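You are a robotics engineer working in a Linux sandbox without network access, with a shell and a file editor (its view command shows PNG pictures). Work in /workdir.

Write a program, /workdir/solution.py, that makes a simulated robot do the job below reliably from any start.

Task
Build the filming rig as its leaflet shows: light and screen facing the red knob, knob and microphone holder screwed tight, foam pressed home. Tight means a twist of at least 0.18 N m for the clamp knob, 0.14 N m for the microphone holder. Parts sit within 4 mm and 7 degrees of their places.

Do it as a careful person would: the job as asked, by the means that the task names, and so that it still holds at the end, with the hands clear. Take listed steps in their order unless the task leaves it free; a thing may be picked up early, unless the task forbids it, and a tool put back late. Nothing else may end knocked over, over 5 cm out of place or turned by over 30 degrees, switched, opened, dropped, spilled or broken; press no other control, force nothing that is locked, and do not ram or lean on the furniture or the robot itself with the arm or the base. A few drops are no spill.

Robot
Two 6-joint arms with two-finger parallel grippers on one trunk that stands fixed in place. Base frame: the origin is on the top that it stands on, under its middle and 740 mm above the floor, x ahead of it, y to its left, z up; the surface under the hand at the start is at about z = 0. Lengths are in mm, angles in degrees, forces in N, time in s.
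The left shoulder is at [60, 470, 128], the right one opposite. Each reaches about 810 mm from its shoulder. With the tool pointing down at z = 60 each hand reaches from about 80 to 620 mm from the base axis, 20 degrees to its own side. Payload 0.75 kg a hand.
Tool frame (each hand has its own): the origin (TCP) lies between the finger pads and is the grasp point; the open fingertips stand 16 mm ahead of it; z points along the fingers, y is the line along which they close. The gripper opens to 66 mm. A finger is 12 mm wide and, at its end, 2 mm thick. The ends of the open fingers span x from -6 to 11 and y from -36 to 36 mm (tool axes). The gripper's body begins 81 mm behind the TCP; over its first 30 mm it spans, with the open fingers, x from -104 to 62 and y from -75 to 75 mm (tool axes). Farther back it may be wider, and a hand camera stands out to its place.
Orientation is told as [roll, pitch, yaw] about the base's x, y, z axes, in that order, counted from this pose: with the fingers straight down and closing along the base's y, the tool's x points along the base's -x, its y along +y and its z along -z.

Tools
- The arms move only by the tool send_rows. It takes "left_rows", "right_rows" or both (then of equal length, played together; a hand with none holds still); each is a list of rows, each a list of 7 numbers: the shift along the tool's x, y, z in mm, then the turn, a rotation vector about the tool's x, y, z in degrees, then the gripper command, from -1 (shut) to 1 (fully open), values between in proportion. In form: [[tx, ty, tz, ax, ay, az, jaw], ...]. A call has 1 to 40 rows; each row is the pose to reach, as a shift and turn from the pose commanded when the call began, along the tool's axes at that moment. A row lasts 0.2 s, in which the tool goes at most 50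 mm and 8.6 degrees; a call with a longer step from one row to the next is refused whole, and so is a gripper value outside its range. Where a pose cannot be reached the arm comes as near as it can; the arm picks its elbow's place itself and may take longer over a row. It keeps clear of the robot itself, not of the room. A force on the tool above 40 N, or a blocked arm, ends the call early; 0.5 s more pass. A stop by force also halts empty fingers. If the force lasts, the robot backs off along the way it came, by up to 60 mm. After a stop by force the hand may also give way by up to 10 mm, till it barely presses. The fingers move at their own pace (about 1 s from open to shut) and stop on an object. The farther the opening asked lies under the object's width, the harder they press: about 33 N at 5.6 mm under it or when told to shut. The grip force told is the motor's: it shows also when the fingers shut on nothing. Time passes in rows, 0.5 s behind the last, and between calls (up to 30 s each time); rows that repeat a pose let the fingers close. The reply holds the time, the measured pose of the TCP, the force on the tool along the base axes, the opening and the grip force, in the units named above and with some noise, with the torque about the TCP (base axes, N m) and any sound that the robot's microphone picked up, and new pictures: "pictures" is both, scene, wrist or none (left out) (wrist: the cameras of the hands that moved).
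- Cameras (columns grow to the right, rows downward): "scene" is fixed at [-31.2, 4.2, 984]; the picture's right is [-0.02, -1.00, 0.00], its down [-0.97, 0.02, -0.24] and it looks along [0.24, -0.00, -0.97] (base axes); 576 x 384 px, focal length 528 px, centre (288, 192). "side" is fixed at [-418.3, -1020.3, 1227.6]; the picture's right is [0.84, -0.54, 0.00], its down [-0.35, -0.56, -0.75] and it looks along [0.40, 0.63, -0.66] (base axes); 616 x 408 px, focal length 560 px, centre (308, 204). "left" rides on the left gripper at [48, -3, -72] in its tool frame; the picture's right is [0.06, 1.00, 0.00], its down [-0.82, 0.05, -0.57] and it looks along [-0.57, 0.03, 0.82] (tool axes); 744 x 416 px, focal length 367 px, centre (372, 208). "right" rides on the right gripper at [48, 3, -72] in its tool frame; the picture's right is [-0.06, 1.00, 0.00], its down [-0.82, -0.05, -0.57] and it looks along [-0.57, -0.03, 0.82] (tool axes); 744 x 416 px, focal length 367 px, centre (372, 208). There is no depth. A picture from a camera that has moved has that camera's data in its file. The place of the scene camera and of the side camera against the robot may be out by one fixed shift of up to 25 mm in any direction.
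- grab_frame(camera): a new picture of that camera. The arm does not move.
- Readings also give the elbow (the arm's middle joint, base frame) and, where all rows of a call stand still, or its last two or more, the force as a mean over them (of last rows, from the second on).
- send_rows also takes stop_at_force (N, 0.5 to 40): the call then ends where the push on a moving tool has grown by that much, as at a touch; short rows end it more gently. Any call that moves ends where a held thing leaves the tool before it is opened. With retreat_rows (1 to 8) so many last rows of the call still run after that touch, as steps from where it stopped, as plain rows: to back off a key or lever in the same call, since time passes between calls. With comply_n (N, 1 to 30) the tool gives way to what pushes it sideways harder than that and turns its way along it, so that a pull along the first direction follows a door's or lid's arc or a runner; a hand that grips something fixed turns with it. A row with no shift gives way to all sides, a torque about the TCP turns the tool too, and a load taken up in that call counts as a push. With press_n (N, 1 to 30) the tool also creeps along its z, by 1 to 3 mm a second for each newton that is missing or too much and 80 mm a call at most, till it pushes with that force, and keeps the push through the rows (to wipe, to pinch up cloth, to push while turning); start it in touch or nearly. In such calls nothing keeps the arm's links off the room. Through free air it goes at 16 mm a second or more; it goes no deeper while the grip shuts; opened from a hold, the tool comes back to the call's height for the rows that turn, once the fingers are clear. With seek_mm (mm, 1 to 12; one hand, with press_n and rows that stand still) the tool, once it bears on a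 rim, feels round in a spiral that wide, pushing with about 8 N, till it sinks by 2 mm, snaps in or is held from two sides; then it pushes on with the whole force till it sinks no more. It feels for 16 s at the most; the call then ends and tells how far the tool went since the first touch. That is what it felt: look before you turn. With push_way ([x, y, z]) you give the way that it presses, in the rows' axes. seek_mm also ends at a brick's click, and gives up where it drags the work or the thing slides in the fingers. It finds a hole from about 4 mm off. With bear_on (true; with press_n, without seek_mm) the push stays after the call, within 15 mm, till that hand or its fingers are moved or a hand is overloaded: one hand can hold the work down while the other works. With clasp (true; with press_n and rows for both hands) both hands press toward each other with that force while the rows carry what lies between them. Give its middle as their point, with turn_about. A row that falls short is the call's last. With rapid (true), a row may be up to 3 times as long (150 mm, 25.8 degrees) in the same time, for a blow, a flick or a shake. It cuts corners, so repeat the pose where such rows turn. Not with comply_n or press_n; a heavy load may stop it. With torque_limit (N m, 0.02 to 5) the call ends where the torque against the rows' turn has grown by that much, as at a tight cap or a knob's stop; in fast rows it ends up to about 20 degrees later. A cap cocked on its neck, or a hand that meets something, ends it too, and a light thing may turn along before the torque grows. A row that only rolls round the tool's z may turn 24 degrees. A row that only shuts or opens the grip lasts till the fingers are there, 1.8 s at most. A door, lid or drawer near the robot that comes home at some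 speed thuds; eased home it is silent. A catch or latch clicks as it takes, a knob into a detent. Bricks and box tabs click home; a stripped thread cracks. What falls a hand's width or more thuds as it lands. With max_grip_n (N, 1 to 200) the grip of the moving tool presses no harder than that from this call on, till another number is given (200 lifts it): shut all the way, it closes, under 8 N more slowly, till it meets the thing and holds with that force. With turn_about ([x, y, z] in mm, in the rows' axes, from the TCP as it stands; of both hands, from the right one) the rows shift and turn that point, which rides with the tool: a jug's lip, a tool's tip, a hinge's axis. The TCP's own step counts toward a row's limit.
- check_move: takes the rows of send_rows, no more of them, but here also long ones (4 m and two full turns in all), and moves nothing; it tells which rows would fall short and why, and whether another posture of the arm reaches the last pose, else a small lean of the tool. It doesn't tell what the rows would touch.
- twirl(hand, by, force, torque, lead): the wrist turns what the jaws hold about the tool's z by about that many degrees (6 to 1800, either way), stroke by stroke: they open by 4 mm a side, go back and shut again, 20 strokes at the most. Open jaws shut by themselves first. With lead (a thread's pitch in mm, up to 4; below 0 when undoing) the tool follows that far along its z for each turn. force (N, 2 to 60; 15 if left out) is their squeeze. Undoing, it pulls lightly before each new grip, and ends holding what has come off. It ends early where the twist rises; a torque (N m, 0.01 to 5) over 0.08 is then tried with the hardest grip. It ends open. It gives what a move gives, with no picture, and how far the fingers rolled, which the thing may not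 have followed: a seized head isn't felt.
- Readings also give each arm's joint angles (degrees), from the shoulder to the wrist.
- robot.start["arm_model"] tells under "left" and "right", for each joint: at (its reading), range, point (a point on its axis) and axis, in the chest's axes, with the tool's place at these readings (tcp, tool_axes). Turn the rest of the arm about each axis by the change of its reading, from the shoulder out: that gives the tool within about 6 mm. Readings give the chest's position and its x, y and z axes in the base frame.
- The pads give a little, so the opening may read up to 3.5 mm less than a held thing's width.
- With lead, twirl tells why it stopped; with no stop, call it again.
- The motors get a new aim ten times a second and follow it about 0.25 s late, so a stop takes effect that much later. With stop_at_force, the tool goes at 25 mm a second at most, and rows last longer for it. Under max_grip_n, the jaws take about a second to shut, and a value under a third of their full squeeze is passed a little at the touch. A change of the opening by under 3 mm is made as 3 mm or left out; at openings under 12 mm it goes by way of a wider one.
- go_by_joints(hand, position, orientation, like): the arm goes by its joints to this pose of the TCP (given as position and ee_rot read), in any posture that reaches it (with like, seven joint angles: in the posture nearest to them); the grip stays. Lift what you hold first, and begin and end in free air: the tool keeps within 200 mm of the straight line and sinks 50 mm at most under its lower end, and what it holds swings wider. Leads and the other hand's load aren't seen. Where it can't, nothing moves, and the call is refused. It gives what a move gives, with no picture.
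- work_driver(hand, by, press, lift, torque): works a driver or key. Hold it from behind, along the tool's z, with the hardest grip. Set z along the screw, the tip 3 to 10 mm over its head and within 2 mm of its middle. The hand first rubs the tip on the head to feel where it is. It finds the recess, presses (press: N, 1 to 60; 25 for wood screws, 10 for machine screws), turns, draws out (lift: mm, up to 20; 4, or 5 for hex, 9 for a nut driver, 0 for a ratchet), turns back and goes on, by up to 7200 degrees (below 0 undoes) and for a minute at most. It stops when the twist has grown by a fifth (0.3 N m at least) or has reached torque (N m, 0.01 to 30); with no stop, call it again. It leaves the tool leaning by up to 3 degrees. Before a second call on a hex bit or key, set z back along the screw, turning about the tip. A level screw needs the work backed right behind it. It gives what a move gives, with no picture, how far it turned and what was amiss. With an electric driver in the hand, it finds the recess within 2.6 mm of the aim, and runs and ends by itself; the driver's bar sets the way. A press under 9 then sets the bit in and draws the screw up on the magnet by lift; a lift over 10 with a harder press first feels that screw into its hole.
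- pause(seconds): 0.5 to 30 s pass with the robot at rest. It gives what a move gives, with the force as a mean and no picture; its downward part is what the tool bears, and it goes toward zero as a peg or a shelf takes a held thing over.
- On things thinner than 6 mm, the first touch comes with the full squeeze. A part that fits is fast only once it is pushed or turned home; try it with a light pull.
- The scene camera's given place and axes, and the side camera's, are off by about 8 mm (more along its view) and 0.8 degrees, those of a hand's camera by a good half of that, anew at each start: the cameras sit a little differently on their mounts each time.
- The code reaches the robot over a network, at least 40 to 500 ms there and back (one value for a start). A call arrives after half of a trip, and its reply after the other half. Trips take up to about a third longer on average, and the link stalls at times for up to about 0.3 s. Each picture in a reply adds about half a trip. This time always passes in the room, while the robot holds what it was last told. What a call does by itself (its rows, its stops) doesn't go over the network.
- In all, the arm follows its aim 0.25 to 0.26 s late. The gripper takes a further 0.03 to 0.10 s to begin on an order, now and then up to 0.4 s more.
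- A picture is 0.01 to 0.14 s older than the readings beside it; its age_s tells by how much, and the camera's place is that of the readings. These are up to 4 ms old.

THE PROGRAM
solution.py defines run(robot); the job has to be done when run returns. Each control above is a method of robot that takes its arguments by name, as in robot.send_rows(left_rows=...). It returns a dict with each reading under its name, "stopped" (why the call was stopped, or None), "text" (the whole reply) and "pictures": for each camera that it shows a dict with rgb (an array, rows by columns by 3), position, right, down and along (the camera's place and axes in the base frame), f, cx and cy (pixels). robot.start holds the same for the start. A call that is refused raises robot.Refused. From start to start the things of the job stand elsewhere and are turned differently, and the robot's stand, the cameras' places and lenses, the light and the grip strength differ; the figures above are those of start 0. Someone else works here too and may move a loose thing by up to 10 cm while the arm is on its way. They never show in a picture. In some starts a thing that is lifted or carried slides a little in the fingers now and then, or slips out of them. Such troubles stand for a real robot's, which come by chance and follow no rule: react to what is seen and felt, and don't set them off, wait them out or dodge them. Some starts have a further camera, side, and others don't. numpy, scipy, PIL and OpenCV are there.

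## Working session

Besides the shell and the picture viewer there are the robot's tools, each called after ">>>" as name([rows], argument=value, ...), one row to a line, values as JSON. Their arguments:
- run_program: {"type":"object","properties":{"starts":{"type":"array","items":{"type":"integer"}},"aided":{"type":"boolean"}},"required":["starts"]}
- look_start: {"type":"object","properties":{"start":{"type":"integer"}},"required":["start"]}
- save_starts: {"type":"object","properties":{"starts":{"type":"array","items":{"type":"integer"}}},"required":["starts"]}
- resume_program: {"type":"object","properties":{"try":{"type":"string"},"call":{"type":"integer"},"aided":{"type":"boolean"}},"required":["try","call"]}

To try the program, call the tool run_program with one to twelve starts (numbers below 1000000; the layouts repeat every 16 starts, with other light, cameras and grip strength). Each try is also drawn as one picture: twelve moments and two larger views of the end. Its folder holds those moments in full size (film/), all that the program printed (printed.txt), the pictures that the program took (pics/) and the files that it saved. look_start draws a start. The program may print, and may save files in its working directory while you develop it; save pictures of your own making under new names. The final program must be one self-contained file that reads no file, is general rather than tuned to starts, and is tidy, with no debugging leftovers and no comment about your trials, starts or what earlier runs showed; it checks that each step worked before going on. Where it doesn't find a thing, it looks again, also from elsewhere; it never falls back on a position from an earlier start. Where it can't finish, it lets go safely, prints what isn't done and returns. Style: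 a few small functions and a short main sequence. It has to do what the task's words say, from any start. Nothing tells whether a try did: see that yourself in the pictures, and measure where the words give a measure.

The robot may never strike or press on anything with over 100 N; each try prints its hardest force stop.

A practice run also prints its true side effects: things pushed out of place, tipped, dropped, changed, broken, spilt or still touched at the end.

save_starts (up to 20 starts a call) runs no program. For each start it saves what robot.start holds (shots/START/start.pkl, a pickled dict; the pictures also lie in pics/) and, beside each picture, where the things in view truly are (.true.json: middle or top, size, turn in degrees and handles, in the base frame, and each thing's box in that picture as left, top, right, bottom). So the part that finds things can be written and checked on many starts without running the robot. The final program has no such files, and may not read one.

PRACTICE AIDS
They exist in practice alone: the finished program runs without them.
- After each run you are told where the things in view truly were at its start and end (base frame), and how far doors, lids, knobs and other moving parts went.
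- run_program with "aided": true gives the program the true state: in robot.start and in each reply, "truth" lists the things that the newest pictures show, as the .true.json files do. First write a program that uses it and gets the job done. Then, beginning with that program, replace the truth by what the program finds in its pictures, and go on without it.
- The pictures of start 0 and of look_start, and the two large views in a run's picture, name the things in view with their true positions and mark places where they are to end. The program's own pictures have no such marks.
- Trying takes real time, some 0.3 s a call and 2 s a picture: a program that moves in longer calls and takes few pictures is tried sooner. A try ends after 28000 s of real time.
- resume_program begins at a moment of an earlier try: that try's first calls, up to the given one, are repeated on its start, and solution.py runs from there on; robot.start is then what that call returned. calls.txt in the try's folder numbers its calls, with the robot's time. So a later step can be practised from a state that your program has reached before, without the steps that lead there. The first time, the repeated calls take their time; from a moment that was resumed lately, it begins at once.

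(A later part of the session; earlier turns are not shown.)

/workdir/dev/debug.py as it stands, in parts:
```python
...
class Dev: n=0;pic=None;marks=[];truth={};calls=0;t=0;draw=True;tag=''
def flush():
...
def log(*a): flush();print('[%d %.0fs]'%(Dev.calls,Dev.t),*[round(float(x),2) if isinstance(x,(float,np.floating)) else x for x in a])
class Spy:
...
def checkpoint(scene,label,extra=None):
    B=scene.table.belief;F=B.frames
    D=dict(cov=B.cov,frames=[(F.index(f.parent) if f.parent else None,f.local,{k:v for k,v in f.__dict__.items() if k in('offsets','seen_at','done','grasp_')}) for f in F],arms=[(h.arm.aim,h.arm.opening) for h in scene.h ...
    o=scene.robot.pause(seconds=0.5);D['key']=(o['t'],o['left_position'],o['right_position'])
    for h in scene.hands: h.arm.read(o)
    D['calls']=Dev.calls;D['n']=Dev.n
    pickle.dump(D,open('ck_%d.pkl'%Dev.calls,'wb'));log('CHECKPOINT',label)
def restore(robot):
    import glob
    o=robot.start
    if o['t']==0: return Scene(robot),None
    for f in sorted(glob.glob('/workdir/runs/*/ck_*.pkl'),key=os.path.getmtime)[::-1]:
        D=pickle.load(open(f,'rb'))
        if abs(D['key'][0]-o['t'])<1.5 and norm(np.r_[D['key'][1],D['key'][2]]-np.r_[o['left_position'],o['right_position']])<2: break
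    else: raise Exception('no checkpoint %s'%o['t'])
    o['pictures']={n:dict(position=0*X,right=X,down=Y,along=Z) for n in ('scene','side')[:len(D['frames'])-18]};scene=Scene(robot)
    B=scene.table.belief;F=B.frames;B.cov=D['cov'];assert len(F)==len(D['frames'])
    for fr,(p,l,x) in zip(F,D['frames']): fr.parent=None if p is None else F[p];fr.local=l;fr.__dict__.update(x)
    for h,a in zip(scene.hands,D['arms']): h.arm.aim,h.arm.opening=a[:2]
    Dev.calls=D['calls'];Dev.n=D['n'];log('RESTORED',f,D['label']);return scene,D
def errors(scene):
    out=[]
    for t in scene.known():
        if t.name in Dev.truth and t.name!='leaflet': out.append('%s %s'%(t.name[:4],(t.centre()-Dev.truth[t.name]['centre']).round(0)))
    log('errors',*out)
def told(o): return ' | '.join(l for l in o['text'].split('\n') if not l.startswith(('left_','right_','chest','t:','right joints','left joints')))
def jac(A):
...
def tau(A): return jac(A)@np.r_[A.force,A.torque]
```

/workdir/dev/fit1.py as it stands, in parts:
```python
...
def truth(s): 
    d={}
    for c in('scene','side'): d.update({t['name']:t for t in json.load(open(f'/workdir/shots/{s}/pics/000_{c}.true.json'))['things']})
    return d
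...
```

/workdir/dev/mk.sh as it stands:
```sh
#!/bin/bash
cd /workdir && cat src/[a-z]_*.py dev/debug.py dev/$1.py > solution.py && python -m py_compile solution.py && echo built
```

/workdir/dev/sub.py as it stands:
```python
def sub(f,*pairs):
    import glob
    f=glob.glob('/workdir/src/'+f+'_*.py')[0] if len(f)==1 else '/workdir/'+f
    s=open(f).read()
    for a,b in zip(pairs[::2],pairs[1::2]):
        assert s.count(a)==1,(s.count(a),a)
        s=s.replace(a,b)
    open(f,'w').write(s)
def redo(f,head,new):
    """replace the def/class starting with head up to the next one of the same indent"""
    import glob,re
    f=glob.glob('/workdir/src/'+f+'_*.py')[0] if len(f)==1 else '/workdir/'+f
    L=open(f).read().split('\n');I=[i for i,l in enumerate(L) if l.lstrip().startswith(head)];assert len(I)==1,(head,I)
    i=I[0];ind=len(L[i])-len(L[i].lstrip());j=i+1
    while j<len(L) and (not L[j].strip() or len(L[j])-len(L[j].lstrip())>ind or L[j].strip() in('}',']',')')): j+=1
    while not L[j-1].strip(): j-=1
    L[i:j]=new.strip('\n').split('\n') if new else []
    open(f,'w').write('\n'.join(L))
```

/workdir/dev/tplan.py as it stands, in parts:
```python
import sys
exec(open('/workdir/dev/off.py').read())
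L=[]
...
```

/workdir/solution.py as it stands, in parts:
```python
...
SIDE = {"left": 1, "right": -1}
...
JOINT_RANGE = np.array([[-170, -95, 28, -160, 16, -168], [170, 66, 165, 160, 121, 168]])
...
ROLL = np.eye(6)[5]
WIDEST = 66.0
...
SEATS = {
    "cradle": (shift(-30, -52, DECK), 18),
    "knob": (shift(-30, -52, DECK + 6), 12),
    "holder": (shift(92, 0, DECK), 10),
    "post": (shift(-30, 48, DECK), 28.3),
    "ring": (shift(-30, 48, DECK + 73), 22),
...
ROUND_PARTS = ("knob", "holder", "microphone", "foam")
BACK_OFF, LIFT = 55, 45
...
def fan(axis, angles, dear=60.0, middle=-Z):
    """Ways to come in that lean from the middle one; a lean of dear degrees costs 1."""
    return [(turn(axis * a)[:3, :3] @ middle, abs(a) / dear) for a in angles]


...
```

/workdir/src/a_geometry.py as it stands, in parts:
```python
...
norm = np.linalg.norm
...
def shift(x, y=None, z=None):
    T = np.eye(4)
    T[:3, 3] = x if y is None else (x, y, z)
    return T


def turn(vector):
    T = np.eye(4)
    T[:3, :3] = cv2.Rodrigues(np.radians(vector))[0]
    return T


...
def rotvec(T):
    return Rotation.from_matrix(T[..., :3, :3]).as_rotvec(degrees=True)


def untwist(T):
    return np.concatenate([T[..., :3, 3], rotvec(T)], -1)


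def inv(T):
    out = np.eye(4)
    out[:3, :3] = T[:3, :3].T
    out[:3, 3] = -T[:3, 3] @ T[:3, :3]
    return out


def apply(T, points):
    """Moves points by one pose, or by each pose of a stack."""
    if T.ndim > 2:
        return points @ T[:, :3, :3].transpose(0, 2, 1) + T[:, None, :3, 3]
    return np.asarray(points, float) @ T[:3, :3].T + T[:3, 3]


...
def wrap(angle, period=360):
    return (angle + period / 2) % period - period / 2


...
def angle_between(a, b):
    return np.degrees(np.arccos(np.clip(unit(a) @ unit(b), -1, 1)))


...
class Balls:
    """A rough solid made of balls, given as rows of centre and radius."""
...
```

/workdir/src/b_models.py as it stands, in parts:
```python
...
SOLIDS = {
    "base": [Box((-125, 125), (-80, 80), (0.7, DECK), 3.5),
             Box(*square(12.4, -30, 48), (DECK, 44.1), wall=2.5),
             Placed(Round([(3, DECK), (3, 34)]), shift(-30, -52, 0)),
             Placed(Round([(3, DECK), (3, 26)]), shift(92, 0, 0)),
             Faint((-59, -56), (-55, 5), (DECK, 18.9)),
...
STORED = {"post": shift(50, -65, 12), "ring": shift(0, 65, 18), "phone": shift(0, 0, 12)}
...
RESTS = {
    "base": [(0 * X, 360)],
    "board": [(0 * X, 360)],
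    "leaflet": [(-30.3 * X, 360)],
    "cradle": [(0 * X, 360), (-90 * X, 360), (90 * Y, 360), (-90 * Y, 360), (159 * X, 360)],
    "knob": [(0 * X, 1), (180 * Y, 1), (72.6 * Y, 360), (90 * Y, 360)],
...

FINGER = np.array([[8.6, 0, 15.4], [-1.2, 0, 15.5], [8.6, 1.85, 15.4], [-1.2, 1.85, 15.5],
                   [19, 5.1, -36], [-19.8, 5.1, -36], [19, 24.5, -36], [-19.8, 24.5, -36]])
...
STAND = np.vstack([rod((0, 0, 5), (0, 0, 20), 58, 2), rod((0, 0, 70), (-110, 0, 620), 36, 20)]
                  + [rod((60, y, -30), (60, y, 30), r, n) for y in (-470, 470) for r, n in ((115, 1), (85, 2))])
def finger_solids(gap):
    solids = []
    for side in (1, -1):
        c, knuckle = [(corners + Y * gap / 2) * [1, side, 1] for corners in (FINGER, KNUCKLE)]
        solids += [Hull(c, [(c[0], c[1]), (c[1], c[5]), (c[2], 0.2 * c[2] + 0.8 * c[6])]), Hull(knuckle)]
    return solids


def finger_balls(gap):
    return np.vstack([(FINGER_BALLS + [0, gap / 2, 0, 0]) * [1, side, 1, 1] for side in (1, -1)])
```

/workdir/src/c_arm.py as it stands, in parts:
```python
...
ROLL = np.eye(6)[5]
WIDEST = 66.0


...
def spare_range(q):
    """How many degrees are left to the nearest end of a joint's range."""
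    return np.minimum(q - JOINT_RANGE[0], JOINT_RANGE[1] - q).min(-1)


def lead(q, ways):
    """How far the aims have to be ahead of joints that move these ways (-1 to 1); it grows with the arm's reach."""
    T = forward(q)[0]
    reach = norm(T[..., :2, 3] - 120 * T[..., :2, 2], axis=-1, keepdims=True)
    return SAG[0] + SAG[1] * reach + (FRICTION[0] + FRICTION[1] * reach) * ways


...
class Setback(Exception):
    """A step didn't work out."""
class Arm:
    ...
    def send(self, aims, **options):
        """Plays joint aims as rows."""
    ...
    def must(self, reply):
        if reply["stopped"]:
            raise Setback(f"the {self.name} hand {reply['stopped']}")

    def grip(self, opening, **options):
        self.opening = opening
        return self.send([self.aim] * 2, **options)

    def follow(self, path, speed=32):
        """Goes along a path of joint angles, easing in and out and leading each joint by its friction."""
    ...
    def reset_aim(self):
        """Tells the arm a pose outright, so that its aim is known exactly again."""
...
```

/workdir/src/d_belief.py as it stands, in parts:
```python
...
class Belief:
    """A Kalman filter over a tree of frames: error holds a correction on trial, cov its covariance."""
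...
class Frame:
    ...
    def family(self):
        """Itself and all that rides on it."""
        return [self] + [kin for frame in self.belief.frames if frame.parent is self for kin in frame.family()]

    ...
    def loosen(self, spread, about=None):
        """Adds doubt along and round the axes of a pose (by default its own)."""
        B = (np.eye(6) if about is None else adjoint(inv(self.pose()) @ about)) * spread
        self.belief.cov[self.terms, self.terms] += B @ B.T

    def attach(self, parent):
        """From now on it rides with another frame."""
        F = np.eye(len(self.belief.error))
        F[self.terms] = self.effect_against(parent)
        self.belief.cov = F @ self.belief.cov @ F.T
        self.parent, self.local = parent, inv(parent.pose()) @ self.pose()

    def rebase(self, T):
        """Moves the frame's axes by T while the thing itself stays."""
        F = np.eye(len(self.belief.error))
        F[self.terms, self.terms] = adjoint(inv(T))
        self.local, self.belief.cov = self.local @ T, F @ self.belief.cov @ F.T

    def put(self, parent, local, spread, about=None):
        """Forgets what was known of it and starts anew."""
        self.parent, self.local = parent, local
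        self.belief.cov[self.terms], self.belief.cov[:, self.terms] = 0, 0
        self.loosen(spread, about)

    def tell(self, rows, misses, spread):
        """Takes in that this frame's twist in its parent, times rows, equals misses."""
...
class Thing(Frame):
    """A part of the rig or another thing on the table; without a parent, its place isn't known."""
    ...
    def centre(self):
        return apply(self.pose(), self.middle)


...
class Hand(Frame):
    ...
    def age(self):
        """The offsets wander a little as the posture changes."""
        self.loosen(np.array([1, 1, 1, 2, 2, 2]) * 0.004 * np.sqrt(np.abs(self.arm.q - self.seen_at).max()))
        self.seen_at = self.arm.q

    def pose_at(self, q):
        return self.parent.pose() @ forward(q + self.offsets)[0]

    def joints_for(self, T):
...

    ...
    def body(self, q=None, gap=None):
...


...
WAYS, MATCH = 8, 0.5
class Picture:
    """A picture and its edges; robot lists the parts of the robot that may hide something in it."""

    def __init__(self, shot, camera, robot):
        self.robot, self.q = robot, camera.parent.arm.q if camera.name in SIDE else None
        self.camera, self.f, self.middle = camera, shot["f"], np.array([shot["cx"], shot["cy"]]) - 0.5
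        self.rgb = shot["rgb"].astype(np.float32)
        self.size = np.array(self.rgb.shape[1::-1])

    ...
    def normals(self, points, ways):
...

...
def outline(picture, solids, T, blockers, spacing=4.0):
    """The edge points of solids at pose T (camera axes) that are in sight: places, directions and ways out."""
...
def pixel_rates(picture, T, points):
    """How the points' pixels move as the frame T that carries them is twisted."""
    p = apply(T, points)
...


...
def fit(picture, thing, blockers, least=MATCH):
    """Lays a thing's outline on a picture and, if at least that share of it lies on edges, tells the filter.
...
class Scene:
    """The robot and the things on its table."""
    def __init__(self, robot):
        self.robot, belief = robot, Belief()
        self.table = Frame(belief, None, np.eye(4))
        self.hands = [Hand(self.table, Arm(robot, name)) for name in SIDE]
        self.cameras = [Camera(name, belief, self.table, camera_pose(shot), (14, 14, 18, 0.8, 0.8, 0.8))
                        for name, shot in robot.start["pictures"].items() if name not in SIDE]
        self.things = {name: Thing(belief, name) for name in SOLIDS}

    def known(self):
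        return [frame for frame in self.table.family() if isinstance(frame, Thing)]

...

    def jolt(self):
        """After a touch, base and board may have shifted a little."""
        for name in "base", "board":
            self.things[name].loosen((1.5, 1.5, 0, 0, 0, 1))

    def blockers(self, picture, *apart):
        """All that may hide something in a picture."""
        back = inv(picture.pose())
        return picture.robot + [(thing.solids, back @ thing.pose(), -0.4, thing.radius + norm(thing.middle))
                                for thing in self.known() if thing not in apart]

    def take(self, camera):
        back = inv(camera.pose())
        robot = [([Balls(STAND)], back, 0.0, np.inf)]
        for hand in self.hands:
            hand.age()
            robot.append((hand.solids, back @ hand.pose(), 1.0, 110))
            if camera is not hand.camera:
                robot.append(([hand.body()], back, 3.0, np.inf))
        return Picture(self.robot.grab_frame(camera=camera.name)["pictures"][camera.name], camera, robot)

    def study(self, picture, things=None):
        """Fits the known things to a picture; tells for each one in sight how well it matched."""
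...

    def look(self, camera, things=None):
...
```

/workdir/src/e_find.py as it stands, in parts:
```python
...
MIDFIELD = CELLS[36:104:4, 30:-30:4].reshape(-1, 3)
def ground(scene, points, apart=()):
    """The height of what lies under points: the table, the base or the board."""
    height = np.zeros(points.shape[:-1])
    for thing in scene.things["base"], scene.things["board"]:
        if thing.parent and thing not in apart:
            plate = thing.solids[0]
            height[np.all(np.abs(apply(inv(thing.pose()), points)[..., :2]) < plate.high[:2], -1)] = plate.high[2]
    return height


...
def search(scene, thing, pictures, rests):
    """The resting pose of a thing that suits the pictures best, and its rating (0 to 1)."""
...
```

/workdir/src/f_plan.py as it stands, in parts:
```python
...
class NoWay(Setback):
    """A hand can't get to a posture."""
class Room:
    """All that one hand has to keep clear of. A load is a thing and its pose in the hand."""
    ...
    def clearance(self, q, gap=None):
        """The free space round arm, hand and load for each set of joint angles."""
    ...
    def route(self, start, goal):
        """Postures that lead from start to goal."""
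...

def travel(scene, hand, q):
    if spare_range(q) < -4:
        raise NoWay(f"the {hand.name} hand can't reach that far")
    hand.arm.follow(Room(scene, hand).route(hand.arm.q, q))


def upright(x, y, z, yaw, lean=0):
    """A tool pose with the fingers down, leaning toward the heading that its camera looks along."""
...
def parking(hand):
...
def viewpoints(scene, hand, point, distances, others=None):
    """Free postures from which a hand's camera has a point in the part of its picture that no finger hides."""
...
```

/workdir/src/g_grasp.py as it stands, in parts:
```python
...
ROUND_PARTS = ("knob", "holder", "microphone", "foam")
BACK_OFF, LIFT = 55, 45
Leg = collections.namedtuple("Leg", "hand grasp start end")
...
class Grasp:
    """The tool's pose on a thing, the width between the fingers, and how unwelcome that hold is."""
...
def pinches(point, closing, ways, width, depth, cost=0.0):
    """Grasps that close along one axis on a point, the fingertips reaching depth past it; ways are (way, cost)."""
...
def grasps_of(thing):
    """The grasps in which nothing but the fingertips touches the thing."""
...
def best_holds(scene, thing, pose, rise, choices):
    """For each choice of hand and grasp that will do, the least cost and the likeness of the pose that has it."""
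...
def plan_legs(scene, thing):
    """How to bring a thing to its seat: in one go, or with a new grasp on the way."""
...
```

```bash
cd /workdir && cat > /tmp/ed.py <<'E'
import sys;sys.path.insert(0,'/workdir/dev')
from sub import *
sub('d','''    def __init__(self, shot, camera, robot):
        self.robot, self.q = robot, camera.parent.arm.q if camera.name in SIDE else None
        self.camera, self.f, self.middle = camera, shot["f"], np.array([shot["cx"], shot["cy"]]) - 0.5
''','''    def __init__(self, shot, camera, q):
        self.camera, self.q, self.robot = camera, q, []
        self.f, self.middle = shot["f"], np.array([shot["cx"], shot["cy"]]) - 0.5
''')
redo('d','def take(','''
    def take(self, camera):
        shot = self.robot.grab_frame(camera=camera.name)["pictures"][camera.name]
        picture, back = Picture(shot, camera, camera.parent.arm.q if camera.name in SIDE else None), inv(camera.pose())
        for hand in self.hands:
            hand.age()
            picture.robot.append((hand.solids, back @ hand.pose(), 1.0, 110))
            if camera is not hand.camera:
                picture.robot.append(([hand.body()], back, 3.0, np.inf))
        return picture
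''')
redo('d','def blockers(','''
    def blockers(self, picture, *apart):
        """All that may hide something in a picture."""
        back = inv(picture.pose())
        things = [(thing.solids, back @ thing.pose(), -0.4, thing.radius + norm(thing.middle))
                  for thing in self.known() if thing not in apart]
        return [*picture.robot, ([Balls(STAND)], back, 0.0, np.inf), *things]
''')
sub('d','''        self.things = {name: Thing(belief, name) for name in SOLIDS}
''','''        self.things = {name: Thing(belief, name) for name in SOLIDS}
        self.base, self.board = self.things["base"], self.things["board"]
''','''    def jolt(self):
        """After a touch, base and board may have shifted a little."""
        for name in "base", "board":
            self.things[name].loosen((1.5, 1.5, 0, 0, 0, 1))
''','''    def jolt(self, by=1.5):
        """After a touch, base and board may have shifted a little."""
        for thing in self.base, self.board:
            thing.loosen((by, by, 0, 0, 0, 0.6 * by))
''')
sub('e','for thing in scene.things["base"], scene.things["board"]:','for thing in scene.base, scene.board:')
E
python /tmp/ed.py
cat > src/h_look.py <<'E'
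# ---------------------------------------------------------------- looking round

ROUND = [(280, 270, -90, 0), (150, 160, -10, 0), (370, 190, -170, -10), (270, -20, 90, -28), (330, 240, -110, 22),
         (200, 380, 0, 0)]
LOOSE = ("foam", "knob", "cradle", "microphone", "holder")


class Lost(Setback):
    """A thing isn't where it was thought to be."""

    def __init__(self, thing):
        super().__init__(f"the {thing.name} isn't where it was")
        self.thing = thing


def park(scene, hand):
    if np.abs(hand.arm.q - parking(hand)).max() > 6:
        travel(scene, hand, parking(hand))
        hand.arm.reset_aim()


def wake(scene):
    """Takes the hands out of the way and learns from the fingers how their cameras sit."""
    for hand in scene.hands:
        hand.arm.follow([hand.arm.q + [0, -12, 0, 0, 8, 0], parking(hand)])
        hand.arm.reset_aim()
        for opening in (20, WIDEST):
            hand.arm.grip(opening)
            fit(scene.take(hand.camera), hand, [], 0.4)


def look_from(scene, hand, q):
    """A list with the picture from a posture, empty if there is no way to it."""
    with contextlib.suppress(NoWay):
        travel(scene, hand, q)
        picture = scene.take(hand.camera)
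        scene.study(picture)
        return [picture]
    return []


def look_round(scene):
    """Pictures of the whole table from both hands."""
    pictures = []
    for hand in scene.hands:
        park(scene, scene.other(hand))
        for x, y, yaw, lean in ROUND:
            q = hand.joints_for(upright(x, y * SIDE[hand.name], 320, yaw * SIDE[hand.name], lean))
            if spare_range(q) > 0 and Room(scene, hand).clearance(q) > 25:
                pictures += look_from(scene, hand, q)
        park(scene, hand)
    return pictures


def look_about(scene, point, height):
    """Pictures of one place from above a height, from sides as different as the hands can reach."""
    pictures = []
    for hand in scene.hands:
        park(scene, scene.other(hand))
        postures = viewpoints(scene, hand, point, (height + 30, height + 110))
        eyes = (hand.pose_at(postures) @ hand.camera.local)[:, :3, 3] if len(postures) else np.zeros((0, 3))
        novelty = np.where(eyes[:, 2] > height, 1000 - norm(eyes - point, axis=1), 0)
        for _ in range(3):
            if novelty.max(initial=0) > 90:
                pictures += look_from(scene, hand, postures[novelty.argmax()])
                novelty = np.minimum(novelty, norm(eyes - eyes[novelty.argmax()], axis=1))
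        park(scene, hand)
    return pictures


def find(scene, thing, pictures, rests, least=0.45):
    """Searches the pictures for a thing and, if it shows well enough, takes it to be there."""
    thing.parent = None
    rating, pose = search(scene, thing, pictures, rests)
    log("find", thing.name, rating, pose[:3, 3], rotvec(pose))  # DEV
    if rating > least:
        thing.put(scene.table, pose, (3, 3, 0.2, 0, 0, 3), shift(apply(pose, thing.middle)))
    return rating > least


def find_again(scene, thing):
    """Looks for a thing: first round the place where it was last, then everywhere."""
    last = thing.centre() if thing.parent else MIDFIELD.mean(0)
    thing.parent = None
    pictures = look_about(scene, last * [1, 1, 0], 380 if thing.radius > 90 else 270)
    pictures += [scene.take(camera) for camera in scene.cameras]
    if not (find(scene, thing, pictures, RESTS[thing.name])
            or find(scene, thing, pictures + look_round(scene), RESTS[thing.name], 0.38)):
        raise Setback(f"the {thing.name} can't be found")


def take_stock(scene):
    """Finds the things on the table: base and board roughly from afar, then all of them with the hands' cameras."""
    for name, pose in STORED.items():
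        scene.things[name].put(scene.board, pose, (0.5, 0.5, 0.3, 1, 1, 1))
    pictures = [scene.take(camera) for camera in scene.cameras]
    for thing in scene.base, scene.board:
        if find(scene, thing, pictures[:1], RESTS[thing.name], 0.3):
            thing.put(scene.table, thing.local, (60, 60, 0, 0, 0, 6))
    for picture in pictures:
        scene.study(picture, [thing for thing in (scene.base, scene.board) if thing.parent])
    pictures += look_round(scene)
    for name in ("base", "board", "leaflet", *LOOSE):
        if not scene.things[name].parent:
            find(scene, scene.things[name], pictures, RESTS[name][:2 if name in ("holder", "microphone") else 1])


def vagueness(scene, hand, q, thing, pose, bodies):
    """By about how many mm a hand's picture from a posture would leave the pose of a thing in doubt."""
    view = Picture(scene.robot.start["pictures"][hand.name], hand.camera, q)
    T = inv(view.pose()) @ pose
    view.robot = [(OPEN_FINGERS, inv(hand.camera.local), 1.0, np.inf), (bodies, inv(view.pose()), 3.0, np.inf)]
    points, ways, _ = outline(view, thing.solids, T, scene.blockers(view, thing), 12)
    J = np.einsum("ni,nij->nj", view.normals(apply(T, points), ways @ T[:3, :3].T), pixel_rates(view, T, points))
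    return np.sqrt(np.diag(np.linalg.inv(J.T @ J + 0.05 * np.eye(6))) @ [1, 1, 1, 0.5, 0.5, 0])


def vantages(scene, hand, thing, stages):
    """Takes an idle hand to one good view of a thing after another. A stage is a pose of it and what hides it then."""
    postures = viewpoints(scene, hand, apply(stages[0][0], 0.4 * thing.middle), (170, 220, 290), [b for _, b in stages])
    views = []
    for q in postures[::len(postures) // 70 + 1]:
        doubt = sum(vagueness(scene, hand, q, thing, pose, [body]) for pose, body in stages) / len(stages)
        views.append((doubt + np.abs(q - hand.arm.q).max() / 900, q))
    tried = []
    for doubt, q in sorted(views, key=first):
        eye = hand.pose_at(q)[:3, 3]
        if len(tried) < 3 and all(norm(eye - other) > 70 for other in tried):
            tried.append(eye)
            log("vantage", hand.name, len(postures), doubt, eye)  # DEV
            try:
                travel(scene, hand, q, WIDEST)
            except NoWay:
                continue
            yield hand.camera


E
cat > src/i_handle.py <<'E'
# ---------------------------------------------------------------- fine moves

def settle(hand, goal, point, way, within):
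    """Comes at a tool pose again and again from the same side, till a point of the tool is on its line."""
    arm, q = hand.arm, hand.joints_for(goal)
    if spare_range(q) < -4:
        raise NoWay(f"the {hand.name} hand can't reach that far")
    back = hand.joints_for(shift(-10 * way) @ goal) - q
    sides = np.sign(back - [0, 0.12, 0.06, 0, 0, 0])
    back += sides * [0.8, 0.7, 0.9, 1, 1, 1]
    path = q + np.outer((0.6, 1, 1, 0.5, 0.2, 0.07, 0, 0), back) + lead(q, np.outer([1] * 3 + [-1] * 5, sides))
    trim = arm.trim * (np.abs(q - arm.settled_at)[:5].max() < 12)
    for k in range(10):
        arm.must(arm.send(path + trim))
        miss = apply(hand.pose(), point) - apply(goal, point)
        log("  settle", miss, trim)  # DEV
        trim = trim + (1 if norm(miss) > 2.2 else 0.5) * (q - arm.q)
        if norm(np.cross(miss, way)) < within * (1 + 0.1 * k) and abs(miss @ way) < 3:
            break
        if np.abs(trim).max() > 3:
            raise Setback(f"something holds the {hand.name} hand back")
    arm.settled_at, arm.trim = q, trim


def slide(hand, move, step=4.0, roll=0.0, **options):
    """Shifts the tool straight and rolls it, in rows of so many mm or degrees, keeping the lead that its aim has."""
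    arm, start = hand.arm, hand.pose()
    shares = np.r_[np.linspace(0, 1, min(int(max(norm(move), abs(roll)) / step) + 2, 40))[1:], 1]
    q = hand.joints_for(np.array([shift(share * move) @ start for share in shares]))
    return arm.send(arm.aim + wrap(q - arm.q) + np.outer(shares * roll, ROLL), **options)


def sink(hand, depth, lag):
    """Lowers the tool by depth, or till it stays lag behind its aim, and then takes the pressure off."""
    top, gone, sunk = hand.pose()[2, 3], 0, 0
    while sunk < depth and gone - sunk < lag:
        hand.arm.must(slide(hand, -2.5 * Z, 1.3))
        gone, sunk = gone + 2.5, top - hand.pose()[2, 3]
        log("  sink", gone, sunk, hand.arm.force, told(hand.arm.reply))  # DEV
    if gone - sunk > 2:
        slide(hand, (gone - sunk - 1) * Z)


def draw_back(hand, move, speed=12):
    postures = hand.joints_for(np.array([shift(share * move) @ hand.pose() for share in (0.3, 0.6, 1)]))
    hand.arm.follow(np.clip(hand.arm.q + wrap(postures - hand.arm.q), *JOINT_RANGE + [[-4], [4]]), speed)


# ---------------------------------------------------------------- taking and letting go

def look_at_load(scene, hand, thing, cameras):
    """Measures anew how a thing sits in the fingers; tells how well the things matched in each picture."""
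    pictures = [scene.take(camera) for camera in cameras]
    for slip in 2, 6, 12:
        thing.loosen((slip, 0.2, slip, 0.5, 2.5 * slip, 0.5), hand.pose())
        shares = [scene.study(picture) for picture in pictures]
        if max(share.get(thing, 0) for share in shares) >= MATCH:
            return shares
    raise Lost(thing)


def approach(scene, hand, thing, grasp, opening):
    """Brings the tool to its pose on a thing, looking again on the way."""
    travel(scene, hand, hand.joints_for(thing.pose() @ grasp.pose @ shift(-BACK_OFF * Z)), opening)
    for k in range(4):
        if thing.parent is scene.table:
            thing.loosen((4, 4, 0, 0, 0, 4), shift(thing.centre()))
        if scene.look(hand.camera).get(thing, k) < (0.8 if k else 1) * MATCH:
            raise Lost(thing)
        goal = thing.pose() @ grasp.pose
        if k and norm((inv(goal) @ hand.pose())[:2, 3]) < 1 + 0.4 * k:
            break
        settle(hand, goal @ shift(-25 * Z), 0 * Z, goal[:3, 2], 1.0)
    hand.arm.must(slide(hand, goal[:3, 3] - hand.pose()[:3, 3]))
    log("at grasp", untwist(inv(thing.pose() @ grasp.pose) @ hand.pose()), hand.arm.force)  # DEV


def take_hold(hand, thing, grasp):
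    """Shuts the fingers on a thing, which centres it between them."""
    hand.arm.grip(grasp.width - FOAM_SQUEEZE if thing.name == "foam" else 0)
    log("gripped", thing.name, hand.arm.gap, grasp.width, hand.arm.squeeze)  # DEV
    if not 0.4 * grasp.width < hand.arm.gap < grasp.width + 9:
        hand.arm.grip(min(grasp.width + 14, WIDEST))
        draw_back(hand, -BACK_OFF * hand.pose()[:3, 2])
        raise Lost(thing)
    thing.attach(hand)
    thing.loosen((1, 5, 1, 5, 3, 5), hand.pose())
    points, closing = apply(grasp.pose, [(0, 0, 8), (30, 0, 8), (0, 0, 38)]), thing.local[1, :3]
    thing.tell(np.c_[np.tile(closing, (3, 1)), np.radians(np.cross(points, closing))],
               -apply(thing.local, points)[:, 1], (0.4, 0.7, 0.7))


def let_go(scene, hand):
    hand.arm.grip(min(hand.arm.gap + 16, WIDEST))
    draw_back(hand, -BACK_OFF * hand.pose()[:3, 2], 16)
    scene.jolt()


def pick(scene, hand, thing, grasp):
    """Takes a thing from where it lies, or from the other hand."""
    other = scene.other(hand)
    handed = thing.parent is other
    if not handed:
        park(scene, other)
    approach(scene, hand, thing, grasp, min(grasp.width + 14, WIDEST))
    take_hold(hand, thing, grasp)
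    if handed:
        let_go(scene, other)
        park(scene, other)
    else:
        draw_back(hand, LIFT * Z)
        scene.jolt()
    look_at_load(scene, hand, thing, [hand.camera])
    log("lifted", untwist(thing.local @ grasp.pose), hand.arm.gap)  # DEV


def set_down(scene, hand, thing, pose):
    travel(scene, hand, hand.joints_for(shift(30 * Z) @ pose @ inv(thing.local)))
    look_at_load(scene, hand, thing, [hand.camera])
    settle(hand, shift(8 * Z) @ pose @ inv(thing.local), 0 * Z, -Z, 3)
    sink(hand, 12, 3.5)
    thing.attach(scene.table)
    let_go(scene, hand)
    thing.put(scene.table, shift(*(thing.pose() - pose)[:2, 3], 0) @ pose, (3, 3, 0.2, 0, 0, 3))


E
cat > src/j_rig.py <<'E'
# ---------------------------------------------------------------- fitting parts to the rig

def place_of(scene, thing):
    """The pose in which a part is to sit, given how the part that takes it stands."""
    seat = SEATS[thing.name]
    place = scene.base.pose() @ seat.pose
    if seat.host not in SEATS:
        return place
    leaning = scene.things[seat.host].pose() @ inv(SEATS[seat.host].pose) @ seat.pose
    return shift(*apply(leaning - place, seat.entry * Z)[:2], 0) @ place


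def misfit(thing, place):
    """How far a thing is beside a pose and above it, and by what angle it is off."""
    off = untwist(inv(place) @ thing.pose())
    return norm(off[:2]), off[2], norm(off[3:]) if thing.name not in ROUND_PARTS else angle_between(thing.pose()[:3, 2], Z)


def line_up(scene, hand, thing, likeness, cameras):
    """Brings the load straight over its place, just clear of what takes it."""
    for k in range(6):
        shares = look_at_load(scene, hand, thing, cameras)
        if max(share.get(part, 0) for share in shares for part in scene.base.family()) < MATCH:
            raise Lost(scene.base)
        place = place_of(scene, thing) @ likeness
        beside, _, angle = misfit(thing, place)
        log("hover", untwist(inv(place) @ thing.pose()), "in hand", untwist(thing.local))  # DEV
        if k and beside < 0.6 + 0.15 * k and angle < 1.5:
            return
        goal = shift((SEATS[thing.name].entry + 6) * Z) @ place @ inv(thing.local)
        settle(hand, goal, thing.local[:3, 3], -Z, 0.5)


def insert(scene, hand, thing, likeness):
    """Lowers the load into its place on the rig, while the other hand watches."""
    seat, place, cameras = SEATS[thing.name], place_of(scene, thing) @ likeness, [hand.camera]
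    travel(scene, hand, hand.joints_for(shift((seat.entry + 20) * Z) @ place @ inv(thing.local)))
    stages = [(pose, hand.body(hand.joints_for(pose @ inv(thing.local) @ shift(-back * Z))))
              for pose, back in ((thing.pose(), 0), (place, 0), (place, BACK_OFF))]
    for camera in vantages(scene, scene.other(hand), thing, stages):
        cameras = [hand.camera, camera]
        if look_at_load(scene, hand, thing, cameras)[1].get(thing, 0) >= MATCH:
            break
    for lag in 4.5, 6, 8, 8:
        if misfit(thing, place)[1] > seat.entry:
            line_up(scene, hand, thing, likeness, cameras)
        sink(hand, misfit(thing, place)[1] - seat.rest + 0.5, lag)
        scene.jolt()
        look_at_load(scene, hand, thing, cameras)
        above = misfit(thing, place)[1]
        log("lowered", untwist(inv(place_of(scene, thing) @ likeness) @ thing.pose()), "in hand", untwist(thing.local))  # DEV
        if above < seat.rest + 2.5:
            thing.attach(scene.base)
            thing.rebase(inv(likeness))
            return let_go(scene, hand)
        draw_back(hand, (seat.entry + 12 - above) * Z)
    raise Setback(f"the {thing.name} doesn't go in")


def bring(scene, thing):
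    """Carries out a plan to put a part on the rig; it stops short where the part sits wrong in the fingers."""
    legs, pose = plan_legs(scene, thing), thing.pose()
    likeness = inv(scene.base.pose() @ SEATS[thing.name].pose) @ legs[-1].end
    for hand, grasp, start, end in legs:
        log("leg", hand.name, untwist(grasp.pose), end[:3, 3])  # DEV
        if thing.parent is not hand:
            grasp.cost += 1
            thing.rebase(inv(pose) @ start)
            pick(scene, hand, thing, grasp)
        if norm(untwist(thing.local @ grasp.pose)) > 12:
            return
        pose = end
        if end is legs[-1].end:
            insert(scene, hand, thing, likeness)
        elif end[2, 3] < 50:
            set_down(scene, hand, thing, end)
        else:
            travel(scene, hand, hand.joints_for(end @ inv(thing.local)))
            look_at_load(scene, hand, thing, [hand.camera])


def sights(scene, thing):
    """Yields cameras to look at a part with: first where the hands are, then from better places."""
    yield [hand.camera for hand in scene.hands]
    for hand in sorted(scene.hands, key=lambda hand: norm(hand.pose()[:3, 3] - thing.centre())):
        park(scene, scene.other(hand))
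        for camera in vantages(scene, hand, thing, [(thing.pose(), scene.other(hand).body())]):
            yield [camera]


def inspect(scene, thing):
    """Measures how a part sits on the rig; tells what misfit does."""
    thing.loosen((2, 2, 4, 2, 2, 2))
    for cameras in sights(scene, thing):
        for camera in cameras:
            scene.look(camera)
        doubt = np.sqrt(np.diag(thing.belief.cov)[thing.terms])
        log("inspect", thing.name, untwist(inv(place_of(scene, thing)) @ thing.pose()), doubt)  # DEV
        if doubt[:3].max() < 0.9:
            return misfit(thing, place_of(scene, thing))
    raise Lost(thing)


def widest_roll(scene, hand, thing, grasp):
    """For a hand that stands over a thing: a merit, and the widest range in which its last joint can roll."""
    room, angles = Room(scene, hand, [thing], []), np.arange(-150, 151, 10)
    postures = hand.joints_for(np.array([thing.pose() @ grasp.pose @ shift(-back * Z) for back in (0, BACK_OFF)]))
    postures[:, 5] = 0
    free = np.all([room.clearance(q + np.outer(angles, ROLL), grasp.width + 16) > 3 for q in postures], 0)
    runs = [[angle for angle, _ in run] for fine, run in itertools.groupby(zip(angles, free), lambda a: a[1]) if fine]
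    run = max(runs, key=len, default=[0])
    low, high = run[0] + 10, run[-1] - 10
    return (high - low) * np.clip(spare_range(postures).min() + 3, 0, 20), low, high


def stroke(hand, angle, torque):
    """Grips and turns clockwise; tells whether the thing came to a stop that bears more than the torque."""
    arm = hand.arm
    arm.grip(0)
    slide(hand, -1.5 * Z)
    stopped = slide(hand, -Z * angle / 360, 7, angle, torque_limit=torque + 0.04)["stopped"]
    log("stroke", arm.gap, arm.q[5], arm.aim[5] - arm.q[5], -arm.torque[2], arm.force, hand.pose()[2, 3])  # DEV
    if not stopped:
        return False
    twists = []
    while len(twists) < 6 and sum(twist > torque + 0.1 for twist in twists) < 2:
        arm.must(slide(hand, 0 * Z, 1, 1))
        twists.append(arm.torque @ hand.pose()[:3, 2])
        log("  nip", arm.q[5], arm.aim[5] - arm.q[5], twists[-1], tau(arm)[5], told(arm.reply))  # DEV
    slide(hand, 0 * Z, 3, arm.q[5] - arm.aim[5])
    return max(twists) > torque + 0.07


def screw(scene, thing):
    """Turns a part down its thread, stroke by stroke, till it is found tight in two grips running."""
    thing.put(scene.base, shift(thing.local[2, 3] * Z + SEATS[thing.name].pose[:3, 3] * [1, 1, 0]), (0.4, 0.4, 1, 1, 1, 0))
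    grasp, tight = grasps_of(thing)[0], 0
    (merit, low, high), hand = max(((widest_roll(scene, hand, thing, grasp), hand) for hand in scene.hands), key=first)
    log("screw", hand.name, merit, low, high)  # DEV
    if merit <= 0:
        raise Setback(f"no hand has room to turn the {thing.name}")
    grasp = Grasp(grasp.pose @ turn(Z * (low - hand.joints_for(thing.pose() @ grasp.pose)[5])), grasp.width, 0)
    park(scene, scene.other(hand))
    approach(scene, hand, thing, grasp, grasp.width + 16)
    for _ in range(int(3000 / (high - low)) + 2):
        tight = (tight + 1) * stroke(hand, high - low, TIGHT[thing.name])
        if tight == 2 or hand.arm.gap < 0.7 * grasp.width:
            break
        hand.arm.grip(grasp.width + 16)
        hand.arm.must(slide(hand, 2 * Z, 20, low - hand.arm.q[5]))
        scene.jolt(1)
        thing.loosen((0, 0, 1, 0.3, 0.3, 0))
        if max(scene.look(hand.camera, scene.base.family()).values(), default=0) < MATCH:
            raise Lost(scene.base)
        log("  height", misfit(thing, place_of(scene, thing))[1], untwist(scene.base.pose()))  # DEV
        settle(hand, place_of(scene, thing) @ grasp.pose @ shift(-3 * Z), 0 * Z, -Z, 0.8)
    let_go(scene, hand)
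    thing.fast = tight == 2 and inspect(scene, thing)[1] < 2


def press(scene, thing):
    """Presses the foam down on the microphone with the tips of the shut fingers."""
    touches = list(pinches(44 * Z, Y, fan(Y, (0, 10, -10, 20, -20, 35, -35), 8), 0, 0))
    holds = best_holds(scene, thing, place_of(scene, thing), LIFT, itertools.product(scene.hands, touches))
    if not holds:
        raise Setback(f"no hand has room to press the {thing.name}")
    (hand, touch), (_, place) = min(holds.items(), key=lambda hold: hold[1][0])
    upright_top = shift(apply(thing.pose() - place, 44 * Z)) @ place
    park(scene, scene.other(hand))
    approach(scene, hand, thing, Grasp(inv(thing.pose()) @ upright_top @ touch.pose, 0, 0), 0)
    for force in 8, 14, 20, 26, 30:
        hand.arm.send([hand.arm.aim] * 12, press_n=force, push_way=(-hand.pose()[2, :3]).tolist())
        log("press", force, untwist(inv(place @ touch.pose) @ hand.pose()), hand.arm.force, told(hand.arm.reply))  # DEV
        scene.look(hand.camera)  # DEV
        errors(scene)  # DEV
    slide(hand, 30 * Z)
    hand.arm.reset_aim()
    draw_back(hand, 35 * Z)
    scene.jolt()
    thing.loosen((0, 0, 10, 0, 0, 0))
    thing.fast = inspect(scene, thing)[1] < 2


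# ---------------------------------------------------------------- the job

def on_rig(scene, thing):
    """Whether a look shows the part in its place, at least loosely."""
    if thing.parent is not scene.base:
        return False
    beside, above, angle = inspect(scene, thing)
    return beside < 3 and above < SEATS[thing.name].rest + 3 and angle < (12 if SEATS[thing.name].rest else 5.5)


def install(scene, thing):
    """Takes the next step toward having a part fast in its place."""
    for needed in scene.base, scene.board if thing.parent is scene.board else thing:
        if not needed.parent:
            find_again(scene, needed)
    if not on_rig(scene, thing):
        bring(scene, thing)
    elif thing.name in TIGHT:
        screw(scene, thing)
    elif thing.name == "foam":
        press(scene, thing)
    else:
        thing.fast = True


def recover(scene, setback):
    """Gets the hands free after a setback, and looks for what is lost."""
    scene.jolt(4)
    lost = [setback.thing] if isinstance(setback, Lost) else []
    for hand in scene.hands:
        loads = [thing for thing in scene.known() if thing.parent is hand]
        if loads and (hand.arm.gap < 1.5 or hand.arm.squeeze < 1):
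            lost, loads = loads, []
            lost[0].put(scene.table, shift(*lost[0].centre()[:2], 0), np.zeros(6))
        if not loads and hand.arm.opening < hand.arm.gap + 3:
            hand.arm.grip(min(hand.arm.gap + 16, WIDEST))
        if Room(scene, hand).clearance(hand.arm.q) < 15:
            draw_back(hand, 40 * (Z if loads else -hand.pose()[:3, 2]))
    for thing in lost:
        if thing.parent not in scene.hands:
            find_again(scene, thing)


def build(scene, thing):
    """Works on a part, through setbacks, till it is fast in its place or the tries are used up."""
    setback = None
    for _ in range(14):
        try:
            if setback:
                recover(scene, setback)
            setback = None
            install(scene, thing)
        except Setback as trouble:
            print(f"Setback: {trouble}.")
            log("SETBACK", trouble)  # DEV
            setback = trouble
        if thing.fast:
            break
    return thing.fast


E
cat > dev/r1.py <<'E'
def run(robot):
    robot=Spy(robot)
    try:
        scene,D=restore(robot)
        if not D:
            wake(scene);take_stock(scene);errors(scene)
        for name in SEATS:
            thing=scene.things[name]
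            if thing.fast: continue
            checkpoint(scene,name)
            ok=build(scene,thing)
            errors(scene);log('RESULT',name,ok)
            if not ok or name==LAST: break
        for h in scene.hands: park(scene,h)
        for c in scene.cameras: scene.look(c)
        verdict()
    except Exception: flush();traceback.print_exc(file=__import__('sys').stdout)
    flush();print(time.process_time());print(' '*3000)
LAST='foam'
E
cat > /tmp/ed.py <<'E'
import sys;sys.path.insert(0,'/workdir/dev')
from sub import *
sub('b','''def finger_balls(gap):''','''OPEN_FINGERS = finger_solids(WIDEST)


def finger_balls(gap):''','FINGER = np','WIDEST = 66.0\nFINGER = np')
sub('c','WIDEST = 66.0\n','')
sub('g','BACK_OFF, LIFT = 55, 45','BACK_OFF, LIFT, FOAM_SQUEEZE = 55, 45, 4')
redo('f','def travel(','''
def travel(scene, hand, q, opening=None):
    """Takes a hand to a posture by a free way; its fingers may change their opening as it goes."""
    if spare_range(q) < -4:
        raise NoWay(f"the {hand.name} hand can't reach that far")
    hand.arm.opening = hand.arm.opening if opening is None else opening
    hand.arm.follow(Room(scene, hand).route(hand.arm.q, q))
''')
sub('dev/debug.py',"('offsets','seen_at','done','grasp_')","('offsets','seen_at','fast')",
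";scene=Scene(robot)\n",";scene=Scene(robot)\n    for n in SIDE: o['pictures'][n]=dict(f=367,cx=372,cy=208,rgb=np.zeros((416,744,3),np.uint8))\n",
"    for h,a in zip(scene.hands,D['arms'])","    for n in list(SEATS)[:(list(SEATS)+['end']).index(D['label'])]: scene.things[n].fast=True\n    for h,a in zip(scene.hands,D['arms'])",
"def told(o)","""def verdict():
    if 'base' not in Dev.truth: return
    b=Dev.truth['base'];B=inv(shift(*b['centre'][:2],0)@turn(Z*b['yaw']));out=[]
    for n,s in SEATS.items():
        t=Dev.truth.get(n)
        if t: out.append('%s %s t%.0f y%.0f'%(n[:4],(apply(B,t['centre'])-apply(s.pose,Thing(Belief(),n).middle)).round(0)+0,t['tilt'],0 if n in ROUND_PARTS else wrap(t['yaw']-b['yaw'],90 if n=='post' else 360)))
    log('VERDICT',*out)
def told(o)""")
E
python /tmp/ed.py; dev/mk.sh r1
```

```text
built
```

>>> resume_program(try="020_start0", call=532, aided=true)

```text
start 0: the program ran to its end; ended at 1397 s after 293 calls; force stops 0; side effects: none; picture: runs/022_start0/film.png
truly, at the start (base frame, mm): filming rig base middle [272.0, -69.0, 22.0], turned 179.0 degrees; square post middle [181.0, 113.0, 60.0], turned -56.0 degrees; ring light middle [261.0, 227.0, 104.0], turned -56.0 degrees; phone cradle middle [43.0, -121.0, 17.0], turned -34.0 degrees; phone middle [208.0, 191.0, 47.0], turned -56.0 degrees; microphone middle [277.0, 94.0, 45.0], turned -21.0 degrees; clamp knob middle [281.0, -249.0, 13.0], turned 106.0 degrees; microphone holder middle [147.0, -244.0, 14.0], turned -112.0 degrees; foam cover middle [369.0, -291.0, 21.0], turned -9.0 degrees; leaflet middle [525.0, -94.0, 133.0], turned -89.0 degrees; parts board middle [208.0, 191.0, 20.0], turned -56.0 degrees
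truly, at the end (base frame, mm): filming rig base middle [272.0, -69.0, 22.0], turned 179.0 degrees; square post middle [301.0, -117.0, 64.0], turned -91.0 degrees; ring light middle [302.0, -117.0, 175.0], turned 179.0 degrees; phone cradle middle [302.0, -40.0, 33.0], turned 179.0 degrees; phone middle [304.0, -68.0, 57.0], turned 179.0 degrees; microphone middle [180.0, -68.0, 101.0], turned -88.0 degrees; clamp knob middle [302.0, -17.0, 35.0], turned -105.0 degrees; microphone holder middle [180.0, -68.0, 48.0], turned -60.0 degrees; foam cover middle [180.0, -68.0, 139.0], turned 65.0 degrees; parts board middle [206.0, 190.0, 20.0], turned -56.0 degrees; label feeder middle [160.0, 808.0, 38.0], turned -90.0 degrees
```

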